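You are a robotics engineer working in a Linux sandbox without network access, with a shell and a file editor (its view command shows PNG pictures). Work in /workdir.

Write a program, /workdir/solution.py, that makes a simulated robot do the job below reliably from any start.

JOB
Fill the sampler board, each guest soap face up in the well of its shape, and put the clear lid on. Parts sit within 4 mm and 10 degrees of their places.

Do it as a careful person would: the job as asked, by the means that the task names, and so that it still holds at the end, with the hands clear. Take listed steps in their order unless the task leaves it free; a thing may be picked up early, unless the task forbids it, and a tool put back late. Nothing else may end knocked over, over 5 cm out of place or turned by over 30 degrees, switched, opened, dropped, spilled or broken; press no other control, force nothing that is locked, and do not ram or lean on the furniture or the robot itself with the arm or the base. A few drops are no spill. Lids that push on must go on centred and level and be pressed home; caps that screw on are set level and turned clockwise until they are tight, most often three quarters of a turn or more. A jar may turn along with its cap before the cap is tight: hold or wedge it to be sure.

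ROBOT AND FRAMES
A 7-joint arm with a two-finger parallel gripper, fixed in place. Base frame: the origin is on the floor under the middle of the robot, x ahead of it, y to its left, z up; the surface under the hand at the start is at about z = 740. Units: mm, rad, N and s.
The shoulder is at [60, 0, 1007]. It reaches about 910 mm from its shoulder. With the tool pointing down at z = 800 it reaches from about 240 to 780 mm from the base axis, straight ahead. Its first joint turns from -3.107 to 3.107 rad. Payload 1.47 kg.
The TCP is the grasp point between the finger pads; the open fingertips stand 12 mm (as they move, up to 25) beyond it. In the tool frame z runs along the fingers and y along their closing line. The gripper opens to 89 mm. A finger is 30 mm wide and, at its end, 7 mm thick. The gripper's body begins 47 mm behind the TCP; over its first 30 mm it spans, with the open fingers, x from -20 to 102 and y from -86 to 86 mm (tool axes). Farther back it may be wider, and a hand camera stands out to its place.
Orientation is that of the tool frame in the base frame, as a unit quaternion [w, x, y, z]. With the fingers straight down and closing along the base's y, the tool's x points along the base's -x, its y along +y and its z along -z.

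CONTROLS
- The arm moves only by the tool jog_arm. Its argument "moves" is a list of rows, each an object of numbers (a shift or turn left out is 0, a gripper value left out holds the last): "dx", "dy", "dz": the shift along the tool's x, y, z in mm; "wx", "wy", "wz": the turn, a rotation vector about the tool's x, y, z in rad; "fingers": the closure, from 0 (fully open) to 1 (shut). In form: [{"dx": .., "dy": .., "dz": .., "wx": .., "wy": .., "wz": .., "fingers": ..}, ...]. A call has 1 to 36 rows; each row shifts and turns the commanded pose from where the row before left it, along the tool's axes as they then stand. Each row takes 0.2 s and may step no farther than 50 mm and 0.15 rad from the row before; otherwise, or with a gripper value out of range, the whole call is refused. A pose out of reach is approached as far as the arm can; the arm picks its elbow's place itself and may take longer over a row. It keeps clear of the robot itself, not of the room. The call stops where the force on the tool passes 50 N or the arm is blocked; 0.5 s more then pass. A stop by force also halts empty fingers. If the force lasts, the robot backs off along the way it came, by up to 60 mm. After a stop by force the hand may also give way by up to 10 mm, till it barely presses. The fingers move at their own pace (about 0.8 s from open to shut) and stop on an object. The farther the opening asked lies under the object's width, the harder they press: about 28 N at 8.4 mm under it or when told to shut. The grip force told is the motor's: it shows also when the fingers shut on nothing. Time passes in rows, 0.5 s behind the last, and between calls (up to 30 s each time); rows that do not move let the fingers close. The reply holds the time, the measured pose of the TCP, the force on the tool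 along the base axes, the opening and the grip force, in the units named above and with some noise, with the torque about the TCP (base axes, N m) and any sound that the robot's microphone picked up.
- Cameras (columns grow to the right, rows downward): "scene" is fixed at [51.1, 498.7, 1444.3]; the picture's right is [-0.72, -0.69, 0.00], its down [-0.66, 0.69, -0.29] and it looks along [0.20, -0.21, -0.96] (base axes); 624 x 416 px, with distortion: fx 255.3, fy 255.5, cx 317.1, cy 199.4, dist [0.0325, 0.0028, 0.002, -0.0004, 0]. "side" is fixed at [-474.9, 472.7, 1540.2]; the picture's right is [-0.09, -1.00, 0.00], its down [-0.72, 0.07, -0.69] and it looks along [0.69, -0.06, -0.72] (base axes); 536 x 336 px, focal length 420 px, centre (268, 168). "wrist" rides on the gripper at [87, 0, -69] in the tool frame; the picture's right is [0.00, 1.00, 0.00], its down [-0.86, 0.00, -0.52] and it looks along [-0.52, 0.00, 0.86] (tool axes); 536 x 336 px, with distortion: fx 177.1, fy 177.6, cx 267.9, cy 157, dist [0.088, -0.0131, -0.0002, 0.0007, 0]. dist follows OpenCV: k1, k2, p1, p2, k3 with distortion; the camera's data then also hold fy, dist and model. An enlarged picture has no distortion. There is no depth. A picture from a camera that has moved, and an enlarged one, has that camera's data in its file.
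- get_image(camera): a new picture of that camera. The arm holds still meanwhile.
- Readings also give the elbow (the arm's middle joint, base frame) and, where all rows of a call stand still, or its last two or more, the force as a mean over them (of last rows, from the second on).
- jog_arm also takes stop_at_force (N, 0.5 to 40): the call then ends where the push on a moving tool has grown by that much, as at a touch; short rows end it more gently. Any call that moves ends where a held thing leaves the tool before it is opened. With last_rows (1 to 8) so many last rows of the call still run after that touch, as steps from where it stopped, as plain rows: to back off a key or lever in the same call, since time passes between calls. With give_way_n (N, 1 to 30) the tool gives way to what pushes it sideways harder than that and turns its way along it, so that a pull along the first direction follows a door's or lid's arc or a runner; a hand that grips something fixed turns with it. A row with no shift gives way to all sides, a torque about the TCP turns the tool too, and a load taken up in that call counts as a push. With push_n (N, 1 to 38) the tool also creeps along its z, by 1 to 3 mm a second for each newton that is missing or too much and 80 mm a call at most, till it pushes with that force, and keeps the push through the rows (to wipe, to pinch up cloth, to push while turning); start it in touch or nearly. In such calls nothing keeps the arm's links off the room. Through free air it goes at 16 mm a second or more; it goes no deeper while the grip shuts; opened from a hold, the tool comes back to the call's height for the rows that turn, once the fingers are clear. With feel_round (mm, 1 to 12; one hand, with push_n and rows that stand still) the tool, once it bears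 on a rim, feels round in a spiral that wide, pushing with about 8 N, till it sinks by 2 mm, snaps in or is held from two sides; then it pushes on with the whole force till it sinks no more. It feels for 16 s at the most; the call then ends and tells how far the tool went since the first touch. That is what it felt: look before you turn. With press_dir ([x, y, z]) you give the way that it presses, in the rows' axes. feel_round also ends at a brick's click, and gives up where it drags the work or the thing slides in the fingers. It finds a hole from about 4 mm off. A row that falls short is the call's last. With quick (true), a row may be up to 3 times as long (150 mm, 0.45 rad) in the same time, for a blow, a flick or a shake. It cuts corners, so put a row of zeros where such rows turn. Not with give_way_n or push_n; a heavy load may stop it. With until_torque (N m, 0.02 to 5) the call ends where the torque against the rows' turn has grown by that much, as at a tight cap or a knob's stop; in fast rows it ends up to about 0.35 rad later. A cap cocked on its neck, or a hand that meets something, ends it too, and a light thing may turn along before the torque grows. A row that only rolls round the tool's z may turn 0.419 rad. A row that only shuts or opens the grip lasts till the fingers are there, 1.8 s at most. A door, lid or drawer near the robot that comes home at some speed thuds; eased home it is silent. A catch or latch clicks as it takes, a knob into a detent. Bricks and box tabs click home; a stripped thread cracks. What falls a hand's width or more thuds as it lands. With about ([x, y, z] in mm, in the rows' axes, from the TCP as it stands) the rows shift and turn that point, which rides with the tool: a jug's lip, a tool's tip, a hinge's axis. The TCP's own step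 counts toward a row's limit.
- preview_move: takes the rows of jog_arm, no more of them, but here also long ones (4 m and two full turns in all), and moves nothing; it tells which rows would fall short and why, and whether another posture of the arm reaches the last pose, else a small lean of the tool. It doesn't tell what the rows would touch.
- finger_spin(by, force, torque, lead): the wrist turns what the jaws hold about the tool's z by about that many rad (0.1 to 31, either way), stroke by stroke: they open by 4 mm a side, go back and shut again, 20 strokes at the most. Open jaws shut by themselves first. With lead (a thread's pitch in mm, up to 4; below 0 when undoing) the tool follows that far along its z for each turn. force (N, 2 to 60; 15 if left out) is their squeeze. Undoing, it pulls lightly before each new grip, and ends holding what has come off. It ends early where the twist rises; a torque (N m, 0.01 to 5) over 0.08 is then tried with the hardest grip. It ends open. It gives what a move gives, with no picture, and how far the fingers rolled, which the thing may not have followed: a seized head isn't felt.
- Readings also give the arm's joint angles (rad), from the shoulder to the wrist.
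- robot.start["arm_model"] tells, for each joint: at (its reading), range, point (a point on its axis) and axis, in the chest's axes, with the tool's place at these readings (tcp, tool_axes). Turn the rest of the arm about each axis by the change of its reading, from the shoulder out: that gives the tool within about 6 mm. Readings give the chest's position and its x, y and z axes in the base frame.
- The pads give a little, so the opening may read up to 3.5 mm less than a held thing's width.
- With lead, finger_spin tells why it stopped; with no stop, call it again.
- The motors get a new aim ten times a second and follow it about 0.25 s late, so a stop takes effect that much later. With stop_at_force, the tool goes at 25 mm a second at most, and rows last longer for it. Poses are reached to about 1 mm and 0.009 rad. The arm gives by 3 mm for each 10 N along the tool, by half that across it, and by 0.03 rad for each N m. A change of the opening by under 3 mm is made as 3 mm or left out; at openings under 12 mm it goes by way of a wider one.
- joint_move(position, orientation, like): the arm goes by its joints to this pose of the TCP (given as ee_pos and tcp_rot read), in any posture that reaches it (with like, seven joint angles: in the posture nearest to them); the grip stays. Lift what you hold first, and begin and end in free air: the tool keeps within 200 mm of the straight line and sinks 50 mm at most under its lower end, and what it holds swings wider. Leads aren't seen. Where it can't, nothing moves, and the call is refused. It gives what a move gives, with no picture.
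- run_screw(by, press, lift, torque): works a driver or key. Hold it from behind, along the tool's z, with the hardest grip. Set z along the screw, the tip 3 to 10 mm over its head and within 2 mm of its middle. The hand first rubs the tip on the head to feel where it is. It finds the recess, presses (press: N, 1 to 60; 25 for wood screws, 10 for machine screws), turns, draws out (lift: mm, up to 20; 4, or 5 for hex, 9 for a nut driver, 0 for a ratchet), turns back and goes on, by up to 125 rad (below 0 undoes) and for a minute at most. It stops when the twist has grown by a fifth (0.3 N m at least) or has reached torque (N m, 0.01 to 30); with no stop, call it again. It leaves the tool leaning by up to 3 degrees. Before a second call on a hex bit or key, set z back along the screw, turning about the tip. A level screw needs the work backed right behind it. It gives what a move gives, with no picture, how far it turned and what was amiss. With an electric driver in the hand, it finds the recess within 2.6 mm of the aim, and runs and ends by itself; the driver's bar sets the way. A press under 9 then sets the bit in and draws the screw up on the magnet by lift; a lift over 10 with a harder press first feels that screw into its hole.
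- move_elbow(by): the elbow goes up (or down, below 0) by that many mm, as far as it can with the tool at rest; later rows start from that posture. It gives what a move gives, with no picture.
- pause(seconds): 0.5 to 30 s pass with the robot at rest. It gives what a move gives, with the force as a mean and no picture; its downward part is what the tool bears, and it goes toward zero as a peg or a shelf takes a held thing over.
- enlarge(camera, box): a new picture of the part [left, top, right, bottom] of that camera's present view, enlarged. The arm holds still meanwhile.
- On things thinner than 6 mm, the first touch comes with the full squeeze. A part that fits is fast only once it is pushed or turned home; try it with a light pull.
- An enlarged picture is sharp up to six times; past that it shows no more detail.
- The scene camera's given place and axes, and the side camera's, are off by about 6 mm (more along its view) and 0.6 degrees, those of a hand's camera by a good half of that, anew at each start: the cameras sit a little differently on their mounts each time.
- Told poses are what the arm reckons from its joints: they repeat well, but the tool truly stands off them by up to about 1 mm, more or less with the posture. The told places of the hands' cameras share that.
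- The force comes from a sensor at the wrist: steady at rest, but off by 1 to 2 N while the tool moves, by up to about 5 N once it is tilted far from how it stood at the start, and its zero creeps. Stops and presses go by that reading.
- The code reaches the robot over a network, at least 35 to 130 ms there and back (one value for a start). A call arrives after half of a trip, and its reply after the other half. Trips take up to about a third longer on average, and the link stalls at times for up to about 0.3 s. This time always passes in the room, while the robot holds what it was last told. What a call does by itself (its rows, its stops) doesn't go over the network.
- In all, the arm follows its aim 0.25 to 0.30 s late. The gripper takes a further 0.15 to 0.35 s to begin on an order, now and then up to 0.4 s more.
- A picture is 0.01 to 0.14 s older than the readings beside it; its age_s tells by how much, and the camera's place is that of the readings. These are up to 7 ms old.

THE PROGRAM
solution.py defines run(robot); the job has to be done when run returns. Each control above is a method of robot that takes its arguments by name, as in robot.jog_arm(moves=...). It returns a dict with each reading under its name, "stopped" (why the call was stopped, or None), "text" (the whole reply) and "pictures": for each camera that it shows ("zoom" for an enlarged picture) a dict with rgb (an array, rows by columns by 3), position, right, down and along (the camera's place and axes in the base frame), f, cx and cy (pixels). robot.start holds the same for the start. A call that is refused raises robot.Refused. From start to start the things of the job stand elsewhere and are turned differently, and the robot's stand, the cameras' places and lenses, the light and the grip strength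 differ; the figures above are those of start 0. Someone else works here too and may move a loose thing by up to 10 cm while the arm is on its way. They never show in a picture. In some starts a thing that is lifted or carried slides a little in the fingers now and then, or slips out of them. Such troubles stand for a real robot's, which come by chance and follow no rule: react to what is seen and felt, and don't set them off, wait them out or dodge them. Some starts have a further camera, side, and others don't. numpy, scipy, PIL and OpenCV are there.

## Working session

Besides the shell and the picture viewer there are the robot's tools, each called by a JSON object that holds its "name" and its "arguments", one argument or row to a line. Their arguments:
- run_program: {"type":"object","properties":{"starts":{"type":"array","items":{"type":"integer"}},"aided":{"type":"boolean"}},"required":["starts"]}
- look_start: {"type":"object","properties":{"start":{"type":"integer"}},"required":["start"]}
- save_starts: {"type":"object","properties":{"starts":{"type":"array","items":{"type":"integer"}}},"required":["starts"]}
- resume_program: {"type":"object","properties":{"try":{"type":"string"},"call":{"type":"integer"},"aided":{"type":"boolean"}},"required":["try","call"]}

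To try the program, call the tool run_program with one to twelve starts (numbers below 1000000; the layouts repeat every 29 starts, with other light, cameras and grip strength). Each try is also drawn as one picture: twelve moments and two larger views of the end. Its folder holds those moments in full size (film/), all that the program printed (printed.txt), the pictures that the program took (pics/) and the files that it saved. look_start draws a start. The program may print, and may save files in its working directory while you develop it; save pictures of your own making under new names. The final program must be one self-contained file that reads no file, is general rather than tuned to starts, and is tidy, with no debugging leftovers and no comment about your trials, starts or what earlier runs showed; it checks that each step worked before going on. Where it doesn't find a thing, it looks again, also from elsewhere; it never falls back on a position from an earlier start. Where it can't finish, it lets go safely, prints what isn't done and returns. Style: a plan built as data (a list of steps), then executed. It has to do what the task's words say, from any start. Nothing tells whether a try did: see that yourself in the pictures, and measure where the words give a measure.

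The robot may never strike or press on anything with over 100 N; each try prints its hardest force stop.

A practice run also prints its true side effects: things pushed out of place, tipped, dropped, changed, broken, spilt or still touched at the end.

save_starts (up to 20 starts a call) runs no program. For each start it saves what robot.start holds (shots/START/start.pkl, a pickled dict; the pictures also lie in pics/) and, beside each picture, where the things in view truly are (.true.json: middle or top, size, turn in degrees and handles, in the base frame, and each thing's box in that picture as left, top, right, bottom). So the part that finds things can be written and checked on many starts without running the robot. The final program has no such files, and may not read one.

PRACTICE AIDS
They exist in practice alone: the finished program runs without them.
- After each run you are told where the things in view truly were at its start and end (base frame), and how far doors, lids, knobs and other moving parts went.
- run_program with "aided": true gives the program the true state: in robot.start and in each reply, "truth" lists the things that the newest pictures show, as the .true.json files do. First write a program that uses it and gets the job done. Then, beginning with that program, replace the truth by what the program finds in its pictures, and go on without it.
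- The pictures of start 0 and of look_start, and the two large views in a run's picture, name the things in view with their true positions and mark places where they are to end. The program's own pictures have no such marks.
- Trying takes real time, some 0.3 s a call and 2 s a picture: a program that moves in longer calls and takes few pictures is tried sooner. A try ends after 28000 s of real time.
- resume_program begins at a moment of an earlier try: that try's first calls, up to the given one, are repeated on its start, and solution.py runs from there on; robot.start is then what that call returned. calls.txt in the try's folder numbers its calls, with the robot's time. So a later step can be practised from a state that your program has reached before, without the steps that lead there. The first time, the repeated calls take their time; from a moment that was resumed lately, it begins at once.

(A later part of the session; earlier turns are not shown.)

```bash
cd /workdir && cat src/1_parts.py src/5*.py
```

```text
"""Fill the sampler board with its ten guest soaps and put the clear lid on.

Things are found by their tint and then measured by fitting their drawings to the edges in the
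hand camera's pictures. Poses are 4 x 4 matrices in the base frame; units are mm, rad and N.
"""
from collections import Counter, namedtuple
from contextlib import suppress
from functools import cached_property, lru_cache

import cv2
import numpy as np
from scipy import ndimage, optimize
from scipy.spatial.transform import Rotation


# ---------------------------------------------------------------- poses and polygons

def pose(position=(0, 0, 0), turn=(0, 0, 0)):
    """The pose at a position, turned by a rotation vector."""
    matrix = np.eye(4)
    matrix[:3, :3] = Rotation.from_rotvec(turn).as_matrix()
    matrix[:3, 3] = position
    return matrix


def level(position, yaw):
    return pose(position, (0, 0, yaw))


def raised(frame, by):
    return pose((0, 0, by)) @ frame


def inverse(frame):
    return np.linalg.inv(frame)


def apply(frame, points):
    return np.asarray(points) @ frame[:3, :3].T + frame[:3, 3]


def yaw_of(frame):
    return np.arctan2(frame[1, 0] - frame[0, 1], frame[0, 0] + frame[1, 1])


def tilt_of(frame):
    return np.arccos(np.clip(frame[2, 2], -1, 1))


def difference(frame, other):
    """Shift and rotation vector, in base axes, that lead from other to frame."""
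    turn = Rotation.from_matrix(frame[:3, :3] @ other[:3, :3].T).as_rotvec()
    return np.r_[frame[:3, 3] - other[:3, 3], turn]


def nudged(frame, by):
    """The frame shifted and turned about its own origin, in base axes."""
    result = pose(frame[:3, 3] + by[:3], by[3:])
    result[:3, :3] = result[:3, :3] @ frame[:3, :3]
    return result


def wrap(angle):
    return (angle + np.pi) % (2 * np.pi) - np.pi


def first(entry):
    return entry[0]


def norm(vectors):
    return np.linalg.norm(vectors, axis=-1)


def unit(vectors):
    return vectors / np.maximum(norm(vectors), 1e-9)[..., None]


def turned(points, angle):
    c, s = np.cos(angle), np.sin(angle)
    return np.asarray(points) @ np.array([[c, s], [-s, c]])


def at_height(points, z):
    return np.column_stack([points, np.broadcast_to(z, len(points))])


def grid(*steps):
    return np.stack(np.meshgrid(*steps), -1).reshape(-1, len(steps))


def rectangle(length, width):
    return np.array([[1, -1], [1, 1], [-1, 1], [-1, -1]]) * [length / 2, width / 2]


def symmetric(half, order):
    """The counter-clockwise polygon of which half a sector is given, clockwise from +y."""
    half = np.array(half, float).reshape(-1, 2)
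    sector = np.vstack([half[::-1], half * [-1, 1]])
    points = np.vstack([turned(sector, 2 * np.pi * k / order) for k in range(order)])
    return points[norm(points - np.roll(points, 1, 0)) > 0.2]


def along_edges(polygon, spacing):
    """Evenly spaced points on a counter-clockwise polygon, and its outward normals there."""
    sides = np.roll(polygon, -1, 0) - polygon
    ends = np.cumsum(norm(sides))
    stations = np.arange(spacing / 2, ends[-1], spacing)
    side = np.searchsorted(ends, stations)
    ways = unit(sides)[side]
    points = polygon[side] + sides[side] - ways * (ends[side] - stations)[:, None]
    return points, ways[:, ::-1] * [1, -1]


def inset(polygon, by, spacing):
    """Points and outward normals on the line that runs that far inside a polygon."""
    points, normals = along_edges(polygon, spacing)
    points = points - by * normals
    depths = [cv2.pointPolygonTest(np.float32(polygon), tuple(point), True) for point in points]
    keep = np.array(depths) > by - 0.1
    return points[keep], normals[keep]


def circle(radius):
    return symmetric([radius * np.sin(np.pi / 24), radius * np.cos(np.pi / 24)], 24)


def hull(points):
    return cv2.convexHull(np.float32(points))[:, 0].astype(float)


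def outside(polygon, points):
    """How far points lie outside a convex counter-clockwise polygon (below 0 inside)."""
    normals = unit(np.roll(polygon, -1, 0) - polygon)[:, ::-1] * [1, -1]
    return (np.asarray(points) @ normals.T - (normals * polygon).sum(1)).max(-1)


# ---------------------------------------------------------------- drawings of the things

TABLE_Z = 740.0
SOAP_HEIGHT = 24.0
PANEL_INSET, PANEL_Z = 4.0, 24.3           # the low wall of the raised panel on a soap's face
WELL_FLOOR, BOARD_TOP = 10.0, 21.0         # the lid rests at the height of the wells' floors
SINK = BOARD_TOP - WELL_FLOOR
SLAB = rectangle(298, 128)                 # the light plate with the wells
CASE = rectangle(306, 136)                 # the board's dark base, and the lid
LID_FRAME = (29.0, 33.0)                   # lower and upper height of the lid's gold frame
KNOB_WIDTH, KNOB_TOP = 28.0, 61.0
WOOD_TINT = (0.32, -0.24)


class Soap:
    """One soap and its well; a soap's origin lies in its underside.

    order is that of its symmetry, well the place (x, y, degrees) on the board, and tint the
    colour as log(R/G), log(B/G), less the same of the table. grips are the closing lines in
    degrees that hold it, each with a cost. shade is -1 for black and 1 for white, and bevels
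    are the radii of the lower and the upper edge.
    """

    tip_height, least_tip_height = 13.0, 3.5     # of the fingertips, in a grip from above
    play = 10.0                                  # how much wider the fingers open to take it
    press = 1.5                                  # how far past its seat the hand feels for it

    def __init__(self, name, order, well, tint, grips, outline, rim, shade=0, bevels=(0.7, 1.5)):
        self.name, self.order, self.tint = name, order, np.array(tint)
        self.shade, self.bevels = shade, bevels
        self.outline = symmetric(outline, order)
        self.hull = self.handle = hull(self.outline)
        self.panel = inset(self.outline, PANEL_INSET, 1.0)
        self.seat = level((well[0], well[1], WELL_FLOOR), np.radians(well[2]))
        self.rim = turned(symmetric(rim, order), np.radians(well[2])) + well[:2]
        self.turns = [level((0, 0, 0), 2 * np.pi * k / order) for k in range(order)]
        self.grips = {(mirror * degrees + 360 * k // order) % 180: cost
                      for degrees, cost in grips.items()
                      for k in range(order) for mirror in (1, -1)}

    def corners(self, frame, low=0.0):
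        return apply(frame, np.vstack([at_height(self.hull, z) for z in (low, SOAP_HEIGHT)]))

    def hides(self, frame):
        """The corners of each piece that can't be seen through."""
        return [self.corners(frame)]


class Lid:
    """The clear lid; its origin lies in the middle of its lower rim."""

    name, hull, handle = "lid", CASE, circle(KNOB_WIDTH / 2)
    grips = {0: 0, 30: 1, 150: 1, 60: 2, 120: 2, 90: 2}
    tip_height, least_tip_height = LID_FRAME[1] + 6, LID_FRAME[1] + 5
    play, press = 16.0, 5.0
    seat = level((0, 0, WELL_FLOOR), 0)
    turns = [np.eye(4), level((0, 0, 0), np.pi)]

    def corners(self, frame, low=0.0):
        return apply(frame, np.vstack([at_height(CASE, z) for z in (low, LID_FRAME[1])]))

    def hides(self, frame):
        """The corners of each piece that can't be seen through, the handle first."""
        knob = np.vstack([at_height(self.handle, z) for z in (LID_FRAME[1], KNOB_TOP)])
        bars = [np.vstack([at_height(ring[[k - 1, k]], z) for z in LID_FRAME
                           for ring in (CASE, rectangle(296, 126))]) for k in range(4)]
        return [apply(frame, piece) for piece in (knob, *bars)]


LID = Lid()
TURNED_OVER = pose((0, 0, SOAP_HEIGHT), (0, np.pi, 0))     # leaves a soap's outline as it is
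SOAPS = {soap.name: soap for soap in [
    Soap("moon", 1, (114, 30, -90), (-0.20, 0.40), {0: 0, 12: 0.5, 24: 2, 90: 5},
         [0, 4.9, 5.7, 5.8, 10.4, 8.2, 15.8, 13.3, 17.3, 14.3, 18.8, 14.4, 20.0, 13.5,
          21.1, 11.1, 22.0, 4.8, 21.4, -0.7, 19.2, -5.9, 15.7, -10.4, 10.7, -14.3,
          5.4, -16.4, 0, -17.1],
         [0, 6.1, 5.6, 7.0, 10.3, 9.3, 16.5, 15.7, 19.3, 15.6, 21.1, 13.9, 22.4, 10.5,
          23.1, 5.3, 22.3, -1.2, 20.0, -6.7, 16.3, -11.4, 11.3, -15.3, 5.9, -17.4, 0, -18.2]),
    Soap("star", 5, (-57, 30, 0), (0.26, -0.72), {90: 0},
         [0, 21.1, 1.4, 20.8, 2.2, 20.1, 6.9, 10.8, 7.4, 10.2], [2.5, 22.2, 8.1, 11.2]),
    Soap("triangle", 3, (57, -30, 0), (0.30, 0.54), {90: 0},
         [1.3, 23.2, 2.5, 22.4, 3.2, 21.5], [1.6, 24.5, 3.9, 22.5]),
    Soap("heart", 1, (-114, 30, 0), (1.02, 0.24), {90: 0, 40: 0, 0: 2},
         [0, 13.1, 1.8, 15.4, 5.2, 17.6, 9.3, 18.4, 13.4, 17.6, 16.9, 15.2, 19.2, 11.7,
          20.0, 7.6, 19.3, 3.4, 16.9, -0.1, 1.7, -18.1, 0, -18.9],
         [0, 14.9, 1.3, 16.4, 4.9, 18.8, 9.4, 19.5, 13.6, 18.7, 17.7, 16.0, 20.3, 12.1,
          21.2, 7.6, 20.4, 3.1, 18.0, -0.5, 2.3, -19.1, 0, -20.2], bevels=(0, 0)),
    Soap("hexagon", 6, (0, 30, 0), (0.54, -0.55), {0: 0}, [1.1, 20.4], [1.3, 21.6]),
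    Soap("clover", 4, (-114, -30, 0), (-0.16, -0.50), {45: 0, 0: 5},
         [0, 20.6, 5.0, 19.3, 8.7, 15.6, 10.1, 11.1], [0, 21.8, 5.7, 20.3, 9.7, 16.3, 11.2, 11.2]),
    Soap("diamond", 2, (114, -30, 0), (0.12, 0.04), {32: 0, 0: 5, 90: 8},
         [0, 24.8, 1.4, 24.5, 2.3, 23.6, 16.3, 1.1], [2.4, 25.9, 17.5, 1.4], shade=1),
    Soap("square", 4, (0, -30, 0), (0.10, 0.13), {0: 0, 45: 8},
         [14.0, 17.0, 16.1, 16.1], [14.2, 18.2, 17.0, 17.0], shade=-1),
    Soap("drop", 1, (-57, -30, 0), (-0.55, 0.08), {0: 0, 26: 0.3, 90: 6},
         [0, 22.6, 1.2, 22.2, 2.2, 20.9, 13.4, -1.5, 14.5, -7.1, 13.4, -12.6, 10.2, -17.3,
          5.5, -20.4, 0, -21.4],
         [0, 24.3, 2.1, 23.4, 14.5, -1.1, 15.7, -7.0, 14.5, -13.0, 11.1, -18.0, 6.0, -21.4,
          0, -22.6]),
    Soap("oval", 2, (57, 30, 0), (0.46, 0.22), {0: 0, 25: 5, 55: 8, 90: 6},
         [2.3, 22.5, 6.4, 20.4, 10.0, 16.2, 12.6, 10.4, 14.0, 3.8],
         [2.5, 23.7, 7.1, 21.2, 11.0, 16.8, 13.7, 10.7, 15.1, 3.8]),
]}


# ---------------------------------------------------------------- drawing of the robot

SHOULDER = np.array([60.0, 0.0, 1007.0])
UPPER_ARM, FOREARM, WRIST_OFFSET, HAND_LENGTH = 297.7, 351.2, 76.0, 246.7
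FOREARM_DROOP = 0.2225        # of the forearm's own axis, under the line from elbow to wrist
MAX_OPENING = 89.0
FINGER_HALF_WIDTH = 15.0
CAMERA_MOUNT = np.array([[0, -0.85594, -0.51707, 86.8], [1, 0, 0, 0],
                         [0, -0.51707, 0.85594, -69.7], [0, 0, 0, 1]])
CAMERA_AND_WRIST = np.array([[(36, -45, -110), (108, 45, -47)],
                             [(-115, -60, -290), (50, 60, -205)]])


def fingertip(opening):
    """How far the fingertips stand beyond the TCP."""
    return np.interp(opening, [0, 18, 36, 53, 71, 89], [24.5, 25.4, 24.7, 22.6, 18.5, 12.3])


def hand_boxes(opening):
    """Boxes (lower and upper corner, tool frame) that enclose the fingers and the body."""
    y, z, x = opening / 2, fingertip(opening), FINGER_HALF_WIDTH
    finger = np.array([[(-x, y, z - 50), (x, y + 7, z)],
                       [(-x + 2, y, z - 50), (x - 2, y + 12, z - 15)],
                       [(-x - 2, y + 2, -47), (x + 2, y + 22, z - 38)],
                       [(-x - 2, y + 2, -47), (x + 2, 70, z - 50)]])
    other = finger * [1, -1, 1]
    other[:, :, 1] = other[:, ::-1, 1]
    body = [[(-20, -86, -77), (36, 86, -47)], [(-70, -60, -170), (36, 60, -77)]]
    return np.vstack([finger, other, body])


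# ---------------------------------------------------------------- what is where

class Setback(Exception):
    """Something didn't work out; undoes names the parts that turned out not to be in place."""

    def __init__(self, reason, undoes=()):
        super().__init__(reason)
        self.undoes = undoes


class Scene:
    """What is known of the things on the table, and the cameras that tell it."""

    def __init__(self, robot, arm):
        self.robot, self.arm = robot, arm
        self.tints, self.correction = {}, np.eye(4)
        self.first_views = {camera: self.view(camera, picture)
                            for camera, picture in robot.start["pictures"].items()}
        self.table, self.table_z = np.zeros((0, 2)), TABLE_Z
        self.board = self.lid = None
        self.board_way = np.zeros(3)                  # of the board's length, as last measured
        self.places = {name: [] for name in SOAPS}    # where each soap may be, likeliest first
        self.filled = set()

    def view(self, camera, picture):
        on_hand = (self.correction, self.arm.opening) if camera == "wrist" else ()
        view = View(picture, self.tints.get(camera), *on_hand)
        self.tints[camera] = view.table_tint
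        return view

    def look(self, camera="wrist"):
        return self.view(camera, self.robot.get_image(camera=camera)["pictures"][camera])

    def look_closely(self, points, margin=1.3):
        """An enlarged picture from the hand that holds these points."""
        lens = self.first_views["wrist"]
        camera = self.arm.tool @ CAMERA_MOUNT @ self.correction
        pixels = lens.project(apply(lens.frame @ inverse(camera), points))
        low, high = (np.clip(bound(pixels, 0), 0, lens.size) for bound in (np.min, np.max))
        half = lens.size / 2 * np.clip(margin * ((high - low) / lens.size).max(), 0.2, 0.9)
        middle = np.clip((low + high) / 2, half, lens.size - half)
        box = [int(round(side)) for side in (*(middle - half), *(middle + half))]
        return self.view("wrist", self.robot.enlarge(camera="wrist", box=box)["pictures"]["zoom"])

    def survey(self, views):
        """Take in all that wide pictures show."""
        near = np.array([*SHOULDER[:2] + turned([450, 0], azimuth_of(self.arm.tool[:3, 3])) / 2,
                         TABLE_Z])
        for view in views:
            outline = view.table_outline()
            if outline is not None:
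                corners = view.on_plane(outline, TABLE_Z)[:, :2]
                self.table = hull(np.vstack([self.table, corners[norm(corners) < 1500]]))
        if self.board is None:
            score, frame = max((find_board(view, near, 800) for view in views), key=first)
            self.board = frame if score > 0.25 else None
        if self.lid is None:
            score, frame = max((find_lid(view, near, 800, self.board) for view in views), key=first)
            self.lid = frame if score > 0.1 else None
        self.note_soaps(views)

    def note_soaps(self, views):
        """Put clear sightings of the loose soaps first and keep doubtful ones for later."""
        for name in SOAPS.keys() - self.filled:
            sightings = [(score * self.trust(view, middle), middle) for view in views
                         for score, middle in soap_sightings(view, SOAPS[name])]
            sightings.sort(key=first, reverse=True)
            ranked = [middle for score, middle in sightings if score > 0.5] + self.places[name]
            self.places[name] = []
            for middle in ranked + [middle for _, middle in sightings]:
                if all(norm(middle - other) > 35 for other in self.places[name]):
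                    self.places[name].append(middle)

    def note_place(self, part, frame):
        if part is LID:
            self.lid = level((*frame[:2, 3], self.table_z), yaw_of(frame))
        else:
            middle = apply(frame, (0, 0, SOAP_HEIGHT / 2))
            self.places[part.name] = [np.r_[middle[:2], self.table_z + SOAP_HEIGHT / 2]]

    def trust(self, view, point):
        """Less for what is seen from afar, or where the board and the lid add their colours."""
        busy = any(frame is not None and outside(CASE, apply(inverse(frame), point)[:2]) < 8
                   for frame in (self.board, self.lid))
        return (0.3 if busy else 1.0) * np.interp(view.scale(point), [0.3, 0.6], [0.6, 1.0])

    def see_board(self, views, spread, in_front=()):
        """Measure the board, and find it anew if it has been moved.

        A full board shows few edges, so it counts as moved only if that fits them better.
        """
        targets = [board_target(view, self.filled, in_front) for view in views]
        fits = [fit(targets, self.board, spread, 8)]
        if self.filled and norm(fits[0].frame[:3, 3] - self.board[:3, 3]) > 1.5:
            unmoved = fit(targets, self.board, UNMOVED, 2)
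            if unmoved.quality > fits[0].quality - 0.02:
                fits = [unmoved]
        if fits[0].quality < 0.8 or self.board[:3, 0] @ self.board_way <= 0:
            rough = find_board(views[0], self.board[:3, 3], 130)[1]
            fits += [fit(targets, raised(rough, self.table_z - TABLE_Z) @ turn, spread, 12)
                     for turn in LID.turns if rough is not None]
        if self.filled:
            fits = [found for found in fits if found.frame[:3, 0] @ self.board_way > 0]
        if not fits or best_fit(fits).quality < 0.65:
            raise Setback("the board is not to be seen", undoes=["board"])
        self.board = best_fit(fits).frame
        self.board_way = self.board[:3, 0]

    def glimpse_board(self, views, in_front=()):
        """Refine the board's pose from the few edges that a close view shows."""
        targets = [board_target(view, self.filled, in_front) for view in views]
        self.board = fit(targets, self.board, UNMOVED, 2).frame

    def shows_seated(self, view, soap):
        seat = self.board @ soap.seat
        found = fit(soap_targets([view], soap, upper_only=True), seat, IN_WELL, 1.5)
        return (found.quality > 0.65 and norm(found.frame[:3, 3] - seat[:3, 3]) < 2.5
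                and face_likeness(view, soap, found.frame) > 0.2)

    def obstacles(self, *but):
        """The table, and then all that stands on it but those parts."""
        found = [Obstacle(rectangle(9000, 9000), self.table_z),
                 obstacle(self.board, CASE, WELL_FLOOR), obstacle(self.board, SLAB, BOARD_TOP)]
        if self.lid is not None and LID not in but:
            found.append(obstacle(self.lid, CASE, LID_FRAME[1]))
            found.append(obstacle(self.lid, LID.handle, KNOB_TOP))
        for name, soap in SOAPS.items():
            if soap not in but and name in self.filled:
                found.append(obstacle(self.board @ soap.seat, soap.hull, SOAP_HEIGHT))
            elif soap not in but and self.places[name]:
                frame = level((*self.places[name][0][:2], self.table_z), 0)
                found.append(obstacle(frame, circle(25), SOAP_HEIGHT))
        return found

    def spots(self, radii, step, near):
        """Points on the table, the nearest first, each with its distance from the table's edge."""
        points = [around_shoulder(radius, azimuth, self.table_z)
                  for radius in radii for azimuth in np.arange(-2.4, 2.5, step)]
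        points.sort(key=lambda point: norm(point[:2] - near[:2]))
        if len(self.table) < 3:
            return [(0.0, point) for point in points]
        spots = [(-outside(self.table, point[:2]), point) for point in points]
        return [spot for spot in spots if spot[0] >= min(80, max(spots, key=first)[0])]

    def free_spot(self, part, near):
        """A handy place with room all round it, well inside the table's edges."""
        def room(inside, point):
            gaps = [outside(thing.outline, point[:2]) for thing in things]
            return min(norm(part.hull).max() + 60, *gaps, inside - (0 if part is LID else 120))

        things = self.obstacles(part)[1:]
        return max(self.spots(range(400, 641, 40), 0.07, near), key=lambda spot: room(*spot))[1]
```

```bash
cd /workdir && cat src/6_job.py
```

```text
# ---------------------------------------------------------------- the job

Hold = namedtuple("Hold", "part grip in_hand")

TOUCH = 4.0
GAP = 3.5                           # above the board's top, for the last look
FAR, TOO_FAR = 700.0, 865.0         # from the shoulder: few grips reach a soap, and no good one
# Shifts along the tool's x and y, taken in turn while a part meets the rim of its seat.
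AIMS = [(-0.25, 0), (-1.0, 0), (0.6, 0), (-0.25, 0.7), (-0.25, -0.7), (-1.6, 0)]
CALIBRATION_VIEWS = [(300, 0, 0, 0.2), (240, 1.4, 0, 0.2), (270, 1.3, -0.3, 0.75),
                     (240, -1.3, 0.4, 0), (240, -1.7, 0, 0.2)]   # distance, roll, lean, slant


def misfit(part, frame, goal):
    """How far, at most, the underside of a part lies beside its place."""
    underside = at_height(part.hull, 0.0)
    return norm((apply(frame, underside) - apply(goal, underside))[:, :2]).max()


class Job:
    def __init__(self, robot):
        self.arm = Arm(robot)
        self.scene = Scene(robot, self.arm)
        self.hold = None
        self.shunned, self.too_far = [], set()

    # ---- moving

    def go(self, *stops, **how):
        """A move that has to get through."""
        arrived = self.arm.move(*stops, **how)
        reason = self.arm.stopped or "out of reach"
        self.check_hold()
        miss = difference(self.arm.tool, stops[-1])
        if not arrived and (self.arm.stopped or norm(miss[:3]) > 15 or norm(miss[3:]) > 0.15):
            self.shunned.append(stops[-1])
            raise Setback(f"a move fell short ({reason})")

    def check_hold(self):
        if self.hold and self.arm.stopped:
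            self.arm.set_fingers(0)
        if self.hold and self.arm.opening < 12:
            (part, _, in_hand), self.hold = self.hold, None
            self.scene.note_place(part, self.arm.tool @ in_hand)
            raise Setback(f"the {part.name} slipped out of the fingers")

    def overhead(self, tool):
        """The pose, raised till the hand and its load clear all that stands on the table."""
        points = apply(tool, hand_points(30))
        if self.hold:
            points = np.vstack([points, self.hold.part.corners(tool @ self.hold.in_hand)])
        return raised(tool, max(self.scene.table_z + KNOB_TOP + 8 - points[:, 2].min(), 0))

    def travel(self, target, opening=None):
        ends = [self.overhead(self.arm.aim), self.overhead(target)]
        way = list(way_between(*ends, self.arm.wrist_roll))
        sag = self.overhead(way[len(way) // 2])[2, 3] - way[len(way) // 2][2, 3]
        self.go(*(raised(end, sag) for end in ends), target, opening=opening)

    def untwist(self, near, limit=0.8):
        """Set the arm's posture right, over the middle of the table, if the elbow has wandered."""
        if self.arm.twist > limit:
            spot = max(self.scene.spots([520], 0.1, near), key=lambda spot: min(spot[0], 250))[1]
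            home = tool_pose(spot + (0, 0, 240), azimuth_of(spot))
            if not self.arm.move(self.overhead(self.arm.aim), home):
                self.arm.move(raised(self.arm.aim, 100))
            self.arm.untwist(home)
            self.check_hold()

    def look_at(self, point, distance, roll=None):
        """Bring the hand camera over a point, at a slant; if it is far off, from the near side."""
        self.untwist(point)
        if roll is None:
            roll = np.clip(self.arm.wrist_roll, -1.6, 1.6) if radius_of(point) < 600 else 0.0
        tool = viewpoint(point, distance, roll, 0.0, 0.45)
        if arm_for(tool).stretch > MAX_STRETCH + 0.12 * distance:
            tool = viewpoint(point, distance, 0.4 * roll, 0.5, -0.45)
        self.travel(within_reach(tool), MAX_OPENING)

    def look_round(self, points, distance):
        """Close views of these points from three sides."""
        views = []
        for roll in np.array([2.0, 0.0, -2.0]) * np.copysign(1, self.arm.wrist_roll):
            self.look_at(points.mean(0), distance, roll)
            views.append(self.scene.look_closely(points, 1.1))
        return views

    def searches(self):
        """Yields at once, and then after each look over the table from another place."""
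        yield
        for _, spot in self.scene.spots([520, 800], 0.5, self.arm.tool[:3, 3]):
            self.untwist(spot)
            self.travel(within_reach(viewpoint(spot, 400, 0.0, 0.42, -0.1)), MAX_OPENING)
            self.scene.survey([self.scene.look(camera) for camera in self.scene.first_views])
            yield

    # ---- the board

    def survey(self):
        self.scene.survey(list(self.scene.first_views.values()))

    def find_board(self):
        scene = self.scene
        for _ in self.searches():
            if scene.board is not None:
                self.travel(within_reach(viewpoint(scene.board[:3, 3], *CALIBRATION_VIEWS[0])))
                view = scene.look()
                try:
                    scene.see_board([view], FREE)
                    return scene.note_soaps([view])
                except Setback:
                    scene.board = None
        raise Setback("the board was not found")

    def calibrate(self):
        scene, views, boards = self.scene, [], []
        self.find_board()
        self.untwist(scene.board[:3, 3], limit=0.35)
        for view in CALIBRATION_VIEWS:
            top = raised(scene.board, BOARD_TOP)
            self.travel(within_reach(viewpoint(top[:3, 3], *view)), MAX_OPENING)
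            views.append(scene.look_closely(apply(top, at_height(SLAB, 0.0)), margin=1.1))
            scene.see_board(views[-1:], FREE)
            boards.append(scene.board)
        correction, board, disagreement = solve_mount(views, boards)
        if disagreement > 2.0:
            raise Setback("the views of the board disagree")
        scene.correction, scene.board, scene.table_z = correction, board, board[2, 3]

    # ---- taking and placing

    def planner(self, part, *along):
        return Planner(part, self.scene.board, self.scene.obstacles(part, *along), self.shunned)

    def measure_again(self, part, guess):
        """A view of a part at rest from between the fingers, and the part's pose in it."""
        if part is LID:
            view = self.scene.look()
            return view, fit([lid_target(view)], guess, ON_TABLE, 5)
        view = self.scene.look_closely(part.corners(guess))
        return view, fit_soap_again(view, part, guess)

    def pick(self, part, frame, grip):
        """Come up to a part, look at it once more from just before it, and grip it."""
        opening = grip.width + part.play
        handle = apply(inverse(grip.tool), part.hides(np.eye(4))[0])
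        standoff = fingertip(opening) + 10 - handle[:, 2].min()
        self.travel(backed(frame @ grip.tool, standoff), opening)
        found = self.measure_again(part, frame)[1]
        if found.quality < 0.5 or misfit(part, found.frame, frame) > 6:
            self.shunned.append(frame @ grip.tool)
            raise Setback(f"the {part.name} is not where it was")
        tool = found.frame @ grip.tool
        reached = self.arm.move(backed(tool, standoff - 6), tool, step=4, touch=2 * TOUCH)
        if reached:
            self.arm.set_fingers(0)
        if not reached or not 18 < self.arm.opening < opening - 3:
            self.shunned.append(tool)
            self.arm.set_fingers(opening)
            self.go(backed(self.arm.aim, standoff), step=15)
            raise Setback(f"the fingers got no hold of the {part.name}")
        self.hold = Hold(part, grip, inverse(grip.tool))
        view, gripped = self.measure_again(part, found.frame)
        frame = gripped.frame if gripped.quality > 0.6 else found.frame
        self.hold = Hold(part, grip, inverse(view.tool) @ frame)

    def measure_held(self, beside=np.zeros((0, 3))):
        """Where the part in the hand is now, as it may have slid, and the views that tell it."""
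        scene, (part, _, in_hand) = self.scene, self.hold
        frame = self.arm.tool @ in_hand
        if part is LID:
            halves = [at_height(rectangle(150, 136) + (x, 0), 20.0) for x in (-78, 78)]
            views = [scene.look_closely(apply(frame, half), 1.0) for half in halves]
            found = fit_held_lid(views, views[0].tool @ in_hand)
        else:
            views = [scene.look_closely(np.vstack([part.corners(frame), beside]), 1.5)]
            found = fit_held_soap(views[0], part, views[0].tool @ in_hand)
        if found.quality < 0.6:
            raise Setback(f"the {part.name} sits badly in the fingers")
        self.hold = self.hold._replace(in_hand=inverse(views[0].tool) @ found.frame)
        return found.frame, views

    def hover_over(self, seat):
        """Carry the held part over its seat, and see there how both of them stand."""
        scene, part = self.scene, self.hold.part
        for _ in range(4):
            before = scene.board
            self.travel(self.overhead(before @ seat @ inverse(self.hold.in_hand)))
            frame, views = self.measure_held(part.corners(before @ seat, SINK))
            scene.see_board([scene.look()] + views, ON_TABLE, part.hides(frame))
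            if self.planner(part).seat_cost(
                    seat, inverse(self.hold.in_hand), self.arm.opening) == np.inf:
                raise Setback(f"the {part.name} needs another grip")
            if misfit(part, frame, scene.board @ seat) < 8:
                return frame
        raise Setback(f"the {part.name} does not come over its place")

    def align(self, seat, frame):
        """Bring the held part just above its seat; gives the tool's pose with the part seated."""
        scene, part = self.scene, self.hold.part
        for _ in range(4):
            goal = raised(scene.board @ seat, SINK + GAP)
            tool = goal @ inverse(frame) @ self.arm.aim
            self.go(raised(tool, max(frame[2, 3] - goal[2, 3] - 10, 0)), tool, step=5, touch=TOUCH)
            frame, views = self.measure_held()
            scene.glimpse_board(views, part.hides(frame))
            goal = scene.board @ seat
            if misfit(part, frame, goal) < 1.0 and norm(difference(frame, goal)[3:5]) < 0.03:
                break
        return goal @ inverse(frame) @ self.arm.aim

    def lower_into(self, seat):
        """Set the held part into its seat and let go of it."""
        part = self.hold.part
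        for aim in AIMS:
            seated = self.align(seat, self.hover_over(seat))
            seated = pose(seated[:3, :2] @ aim * [1, 1, 0]) @ seated
            short_by = release_height(inverse(self.hold.in_hand), self.arm.opening)
            self.arm.move(raised(seated, SINK + GAP - 1), raised(seated, short_by or -part.press),
                          step=1.5, touch=TOUCH)
            self.check_hold()
            if self.arm.tool[2, 3] - seated[2, 3] < min(short_by + 3, SINK - 1):
                return self.let_go(RELEASE_PLAY + 2)
            self.go(raised(self.arm.aim, 15), step=10)
        self.shunned.append(seated)
        raise Setback(f"the {part.name} does not go into its place")

    def let_go(self, play):
        self.scene.note_place(self.hold.part, self.arm.tool @ self.hold.in_hand)
        self.arm.set_fingers(self.arm.opening + play)
        self.hold = None
        away = withdrawn(self.arm.aim)
        self.go(away, self.overhead(away), step=10)

    def set_down(self, tool):
        """Lower the held part till it touches, which it should with the tool there, and let go."""
        self.travel(self.overhead(tool))
        self.arm.move(raised(tool, 12), step=4, touch=TOUCH)
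        if not self.arm.stopped:
            self.arm.move(raised(tool, -12), step=1.5, touch=TOUCH)
        self.check_hold()
        self.let_go(self.hold.part.play)

    def bring_home(self, part, find):
        """Move a part to its seat, by stops on the table if it has to be turned or righted."""
        for _ in range(5):
            frame = find()
            if frame is None:
                return
            move = self.planner(part).best_move(frame, self.scene.free_spot(part, frame[:3, 3]))
            limit = TOO_FAR if move.cost < np.inf else FAR
            if part is not LID and radius_of(frame[:3, 3]) > limit:
                self.rake_in(part)
                continue
            if move.cost == np.inf:
                break
            self.pick(part, frame, move.grip)
            if move.stop is None:
                return self.lower_into(move.seat)
            self.set_down(move.stop @ move.grip.tool)
        raise Setback(f"the {part.name} can't be brought to its place")

    def get_clear(self):
        """Bring the hand up from among the things, and put down what it still holds."""
        self.go(self.overhead(self.arm.aim), step=20)
        if self.hold:
            part, grip, _ = self.hold
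            self.untwist(self.arm.tool[:3, 3])
            spot = self.scene.free_spot(part, self.arm.tool[:3, 3])
            self.set_down(self.planner(part).put_down([(0, grip)], spot).stop @ grip.tool)

    def put_down_here(self):
        """The last resort to empty the hand."""
        if self.hold:
            lowest = self.hold.part.corners(self.arm.aim @ self.hold.in_hand)[:, 2].min()
            self.arm.move(raised(self.arm.aim, self.scene.table_z - lowest), step=2, touch=TOUCH)
            self.let_go(RELEASE_PLAY + 2)

    # ---- the soaps

    def places_of(self, soap):
        """Yields the places where a soap may be, each with the hand camera over it."""
        scene = self.scene
        for _ in self.searches():
            tried, expected = [], scene.places[soap.name][:1]
            for _ in range(5):
                fresh = [place for place in scene.places[soap.name]
                         if all(norm(place - other) > 35 for other in tried)]
                if not fresh:
                    break
                self.look_at(fresh[0], 200)
                view = scene.look()
                scene.note_soaps([view])
                seen = [middle for _, middle in soap_sightings(view, soap)
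                        if norm(middle - fresh[0]) < 45]
                tried += fresh[:1] + seen[:1]
                yield from seen[:1]
            for place in expected:
                self.look_at(place, 200)
                yield place
            scene.places[soap.name] = []

    def find_soap(self, soap):
        """The pose of a soap, or None if it sits face up in its well."""
        scene = self.scene
        for place in self.places_of(soap):
            near = np.r_[place[:2], scene.table_z]
            view = scene.look_closely(soap.corners(level(near, 0)), 1.9)
            if norm((scene.board @ soap.seat)[:2, 3] - near[:2]) < 30:
                scene.glimpse_board([view])
                if (scene.shows_seated(view, soap)
                        and panel_evidence(view, soap, scene.board @ soap.seat) > 0):
                    return None
            found = fit_standing_soap(view, soap, near, 15)
            if (found.quality < 0.75 or face_likeness(view, soap, found.frame) < 0.4
                    or panel_evidence(view, soap, found.frame) <= 0):
                if colour_area(view, soap, near) < 250:
                    continue
                views = self.look_round(near + grid([-40, 40], [-40, 40], [0, 45]), 200)
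                found = fit_fallen_soap(views, soap, near + (0, 0, SOAP_HEIGHT / 2))
            if found.quality > 0.55:
                scene.note_place(soap, found.frame)
                return found.frame
        raise Setback(f"the {soap.name} was not found")

    def rake_in(self, soap):
        """Pull a soap that is out of reach nearer under the lid, once the others are seated."""
        scene = self.scene
        self.too_far.add(soap.name)
        if SOAPS.keys() - scene.filled - self.too_far:
            raise Setback(f"the {soap.name} is out of reach for now")
        point = np.r_[scene.places[soap.name][0][:2], scene.table_z]
        lid, pull = self.find_lid(), inward(point, RAKE_WAY)
        move = NO_MOVE if lid is None else self.planner(LID, soap).raking(lid, point, scene.table)
        if move.cost == np.inf:
            raise Setback(f"the {soap.name} is out of reach")
        self.pick(LID, lid, move.grip)
        self.travel(self.overhead(pull @ move.stop @ move.grip.tool))
        self.measure_held()
        tool = raised(move.stop, GAP) @ inverse(self.hold.in_hand)
        self.go(self.overhead(tool), step=5, touch=2 * TOUCH)
        self.arm.move(tool, step=4, touch=TOUCH)
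        self.check_hold()
        self.go(pull @ self.arm.aim, inward(point, RAKE_WAY - 8) @ self.arm.aim,
                step=5, touch=2 * TOUCH)
        scene.note_place(soap, pull @ level(point, 0))
        self.get_clear()

    def seat_soap(self, soap):
        scene = self.scene
        self.bring_home(soap, lambda: self.find_soap(soap))
        view = scene.look_closely(soap.corners(scene.board @ soap.seat), 1.6)
        if not scene.shows_seated(view, soap):
            raise Setback(f"the {soap.name} is not seated")
        scene.filled.add(soap.name)

    def check_wells(self):
        scene, missing = self.scene, []
        self.look_at(scene.board[:3, 3], 260)
        scene.see_board([scene.look()], ON_TABLE)
        view = scene.look_closely(LID.corners(scene.board), 1.1)
        scene.see_board([view], ON_TABLE)
        for soap in [soap for soap in SOAPS.values() if not scene.shows_seated(view, soap)]:
            self.look_at((scene.board @ soap.seat)[:3, 3], 200)
            scene.see_board([scene.look()], ON_TABLE)
            closer = scene.look_closely(soap.corners(scene.board @ soap.seat))
            if not scene.shows_seated(closer, soap):
                missing.append(soap.name)
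                scene.filled.discard(soap.name)
                scene.note_place(soap, scene.board @ soap.seat)
        if missing:
            raise Setback("not seated: " + ", ".join(missing), undoes=missing)

    # ---- the lid

    def is_closed(self, frame):
        """Whether the lid, in this pose, sits home on the board."""
        return any(norm(LID.corners(frame) - LID.corners(self.scene.board @ LID.seat @ turn)).max()
                   < 3.5 for turn in LID.turns)

    def find_lid(self):
        """The pose of the lid, or None if it sits home on the board."""
        scene = self.scene
        for _ in self.searches():
            if scene.lid is None:
                continue
            self.look_at(scene.lid[:3, 3], 320)
            view = scene.look()
            roughs = [find_lid(view, scene.lid[:3, 3], 150, scene.board, lift)[1]
                      for lift in (0, 12, 24, 34)]
            roughs = [raised(rough, scene.table_z - TABLE_Z)
                      for rough in roughs if rough is not None]
            scene.lid = None
            if not roughs:
                continue
            view = scene.look_closely(LID.corners(roughs[0]), 1.15)
            found = fit([lid_target(view)], roughs[0], ON_TABLE, 12)
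            if found.quality < 0.8:
                found = fit_fallen_lid(self.look_round(LID.corners(roughs[-1]), 320), roughs)
            if found.quality > 0.4:
                scene.note_place(LID, found.frame)
                return None if self.is_closed(found.frame) else found.frame
        raise Setback("the lid was not found")

    def put_lid_on(self):
        self.bring_home(LID, self.find_lid)

    def check_lid(self):
        scene = self.scene
        self.look_at(scene.board[:3, 3], 280)
        view = scene.look_closely(LID.corners(scene.board), 1.2)
        found = fit([lid_target(view)], scene.board @ LID.seat, FREE, 6)
        if found.quality < 0.5 or not self.is_closed(found.frame):
            raise Setback("the lid is not seated", undoes=["lid"])


# ---------------------------------------------------------------- the plan

Step = namedtuple("Step", "name title action arguments after")

PLAN = [
    Step("survey", "look over the table", Job.survey, (), []),
    Step("board", "measure the board", Job.calibrate, (), ["survey"]),
    *(Step(name, f"seat the {name} soap", Job.seat_soap, (soap,), ["board"])
      for name, soap in SOAPS.items()),
    Step("wells", "check the wells", Job.check_wells, (), ["board", *SOAPS]),
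    Step("lid", "put the lid on", Job.put_lid_on, (), ["board", "wells"]),
    Step("closed", "check the lid", Job.check_lid, (), ["lid"]),
]
TRIES = 9


def run(robot):
    job, done, failures = Job(robot), set(), Counter()
    troubles = (Setback, robot.Refused, ValueError, cv2.error)
    while True:
        due = [step for step in PLAN if step.name not in done and done.issuperset(step.after)
               and failures[step.name] < TRIES]
        if not due:
            break
        step = min(due, key=lambda step: failures[step.name] // 3)
        try:
            step.action(job, *step.arguments)
            done.add(step.name)
            print("done:", step.title)
        except troubles as trouble:
            print(f"{step.title}: {trouble}")
            failures[step.name] += 1
            done.difference_update(getattr(trouble, "undoes", ()))
            for recover in (job.get_clear, job.get_clear, job.put_down_here):
                with suppress(*troubles):
                    recover()
    for step in PLAN:
        if step.name not in done:
            print("NOT DONE:", step.title)
```

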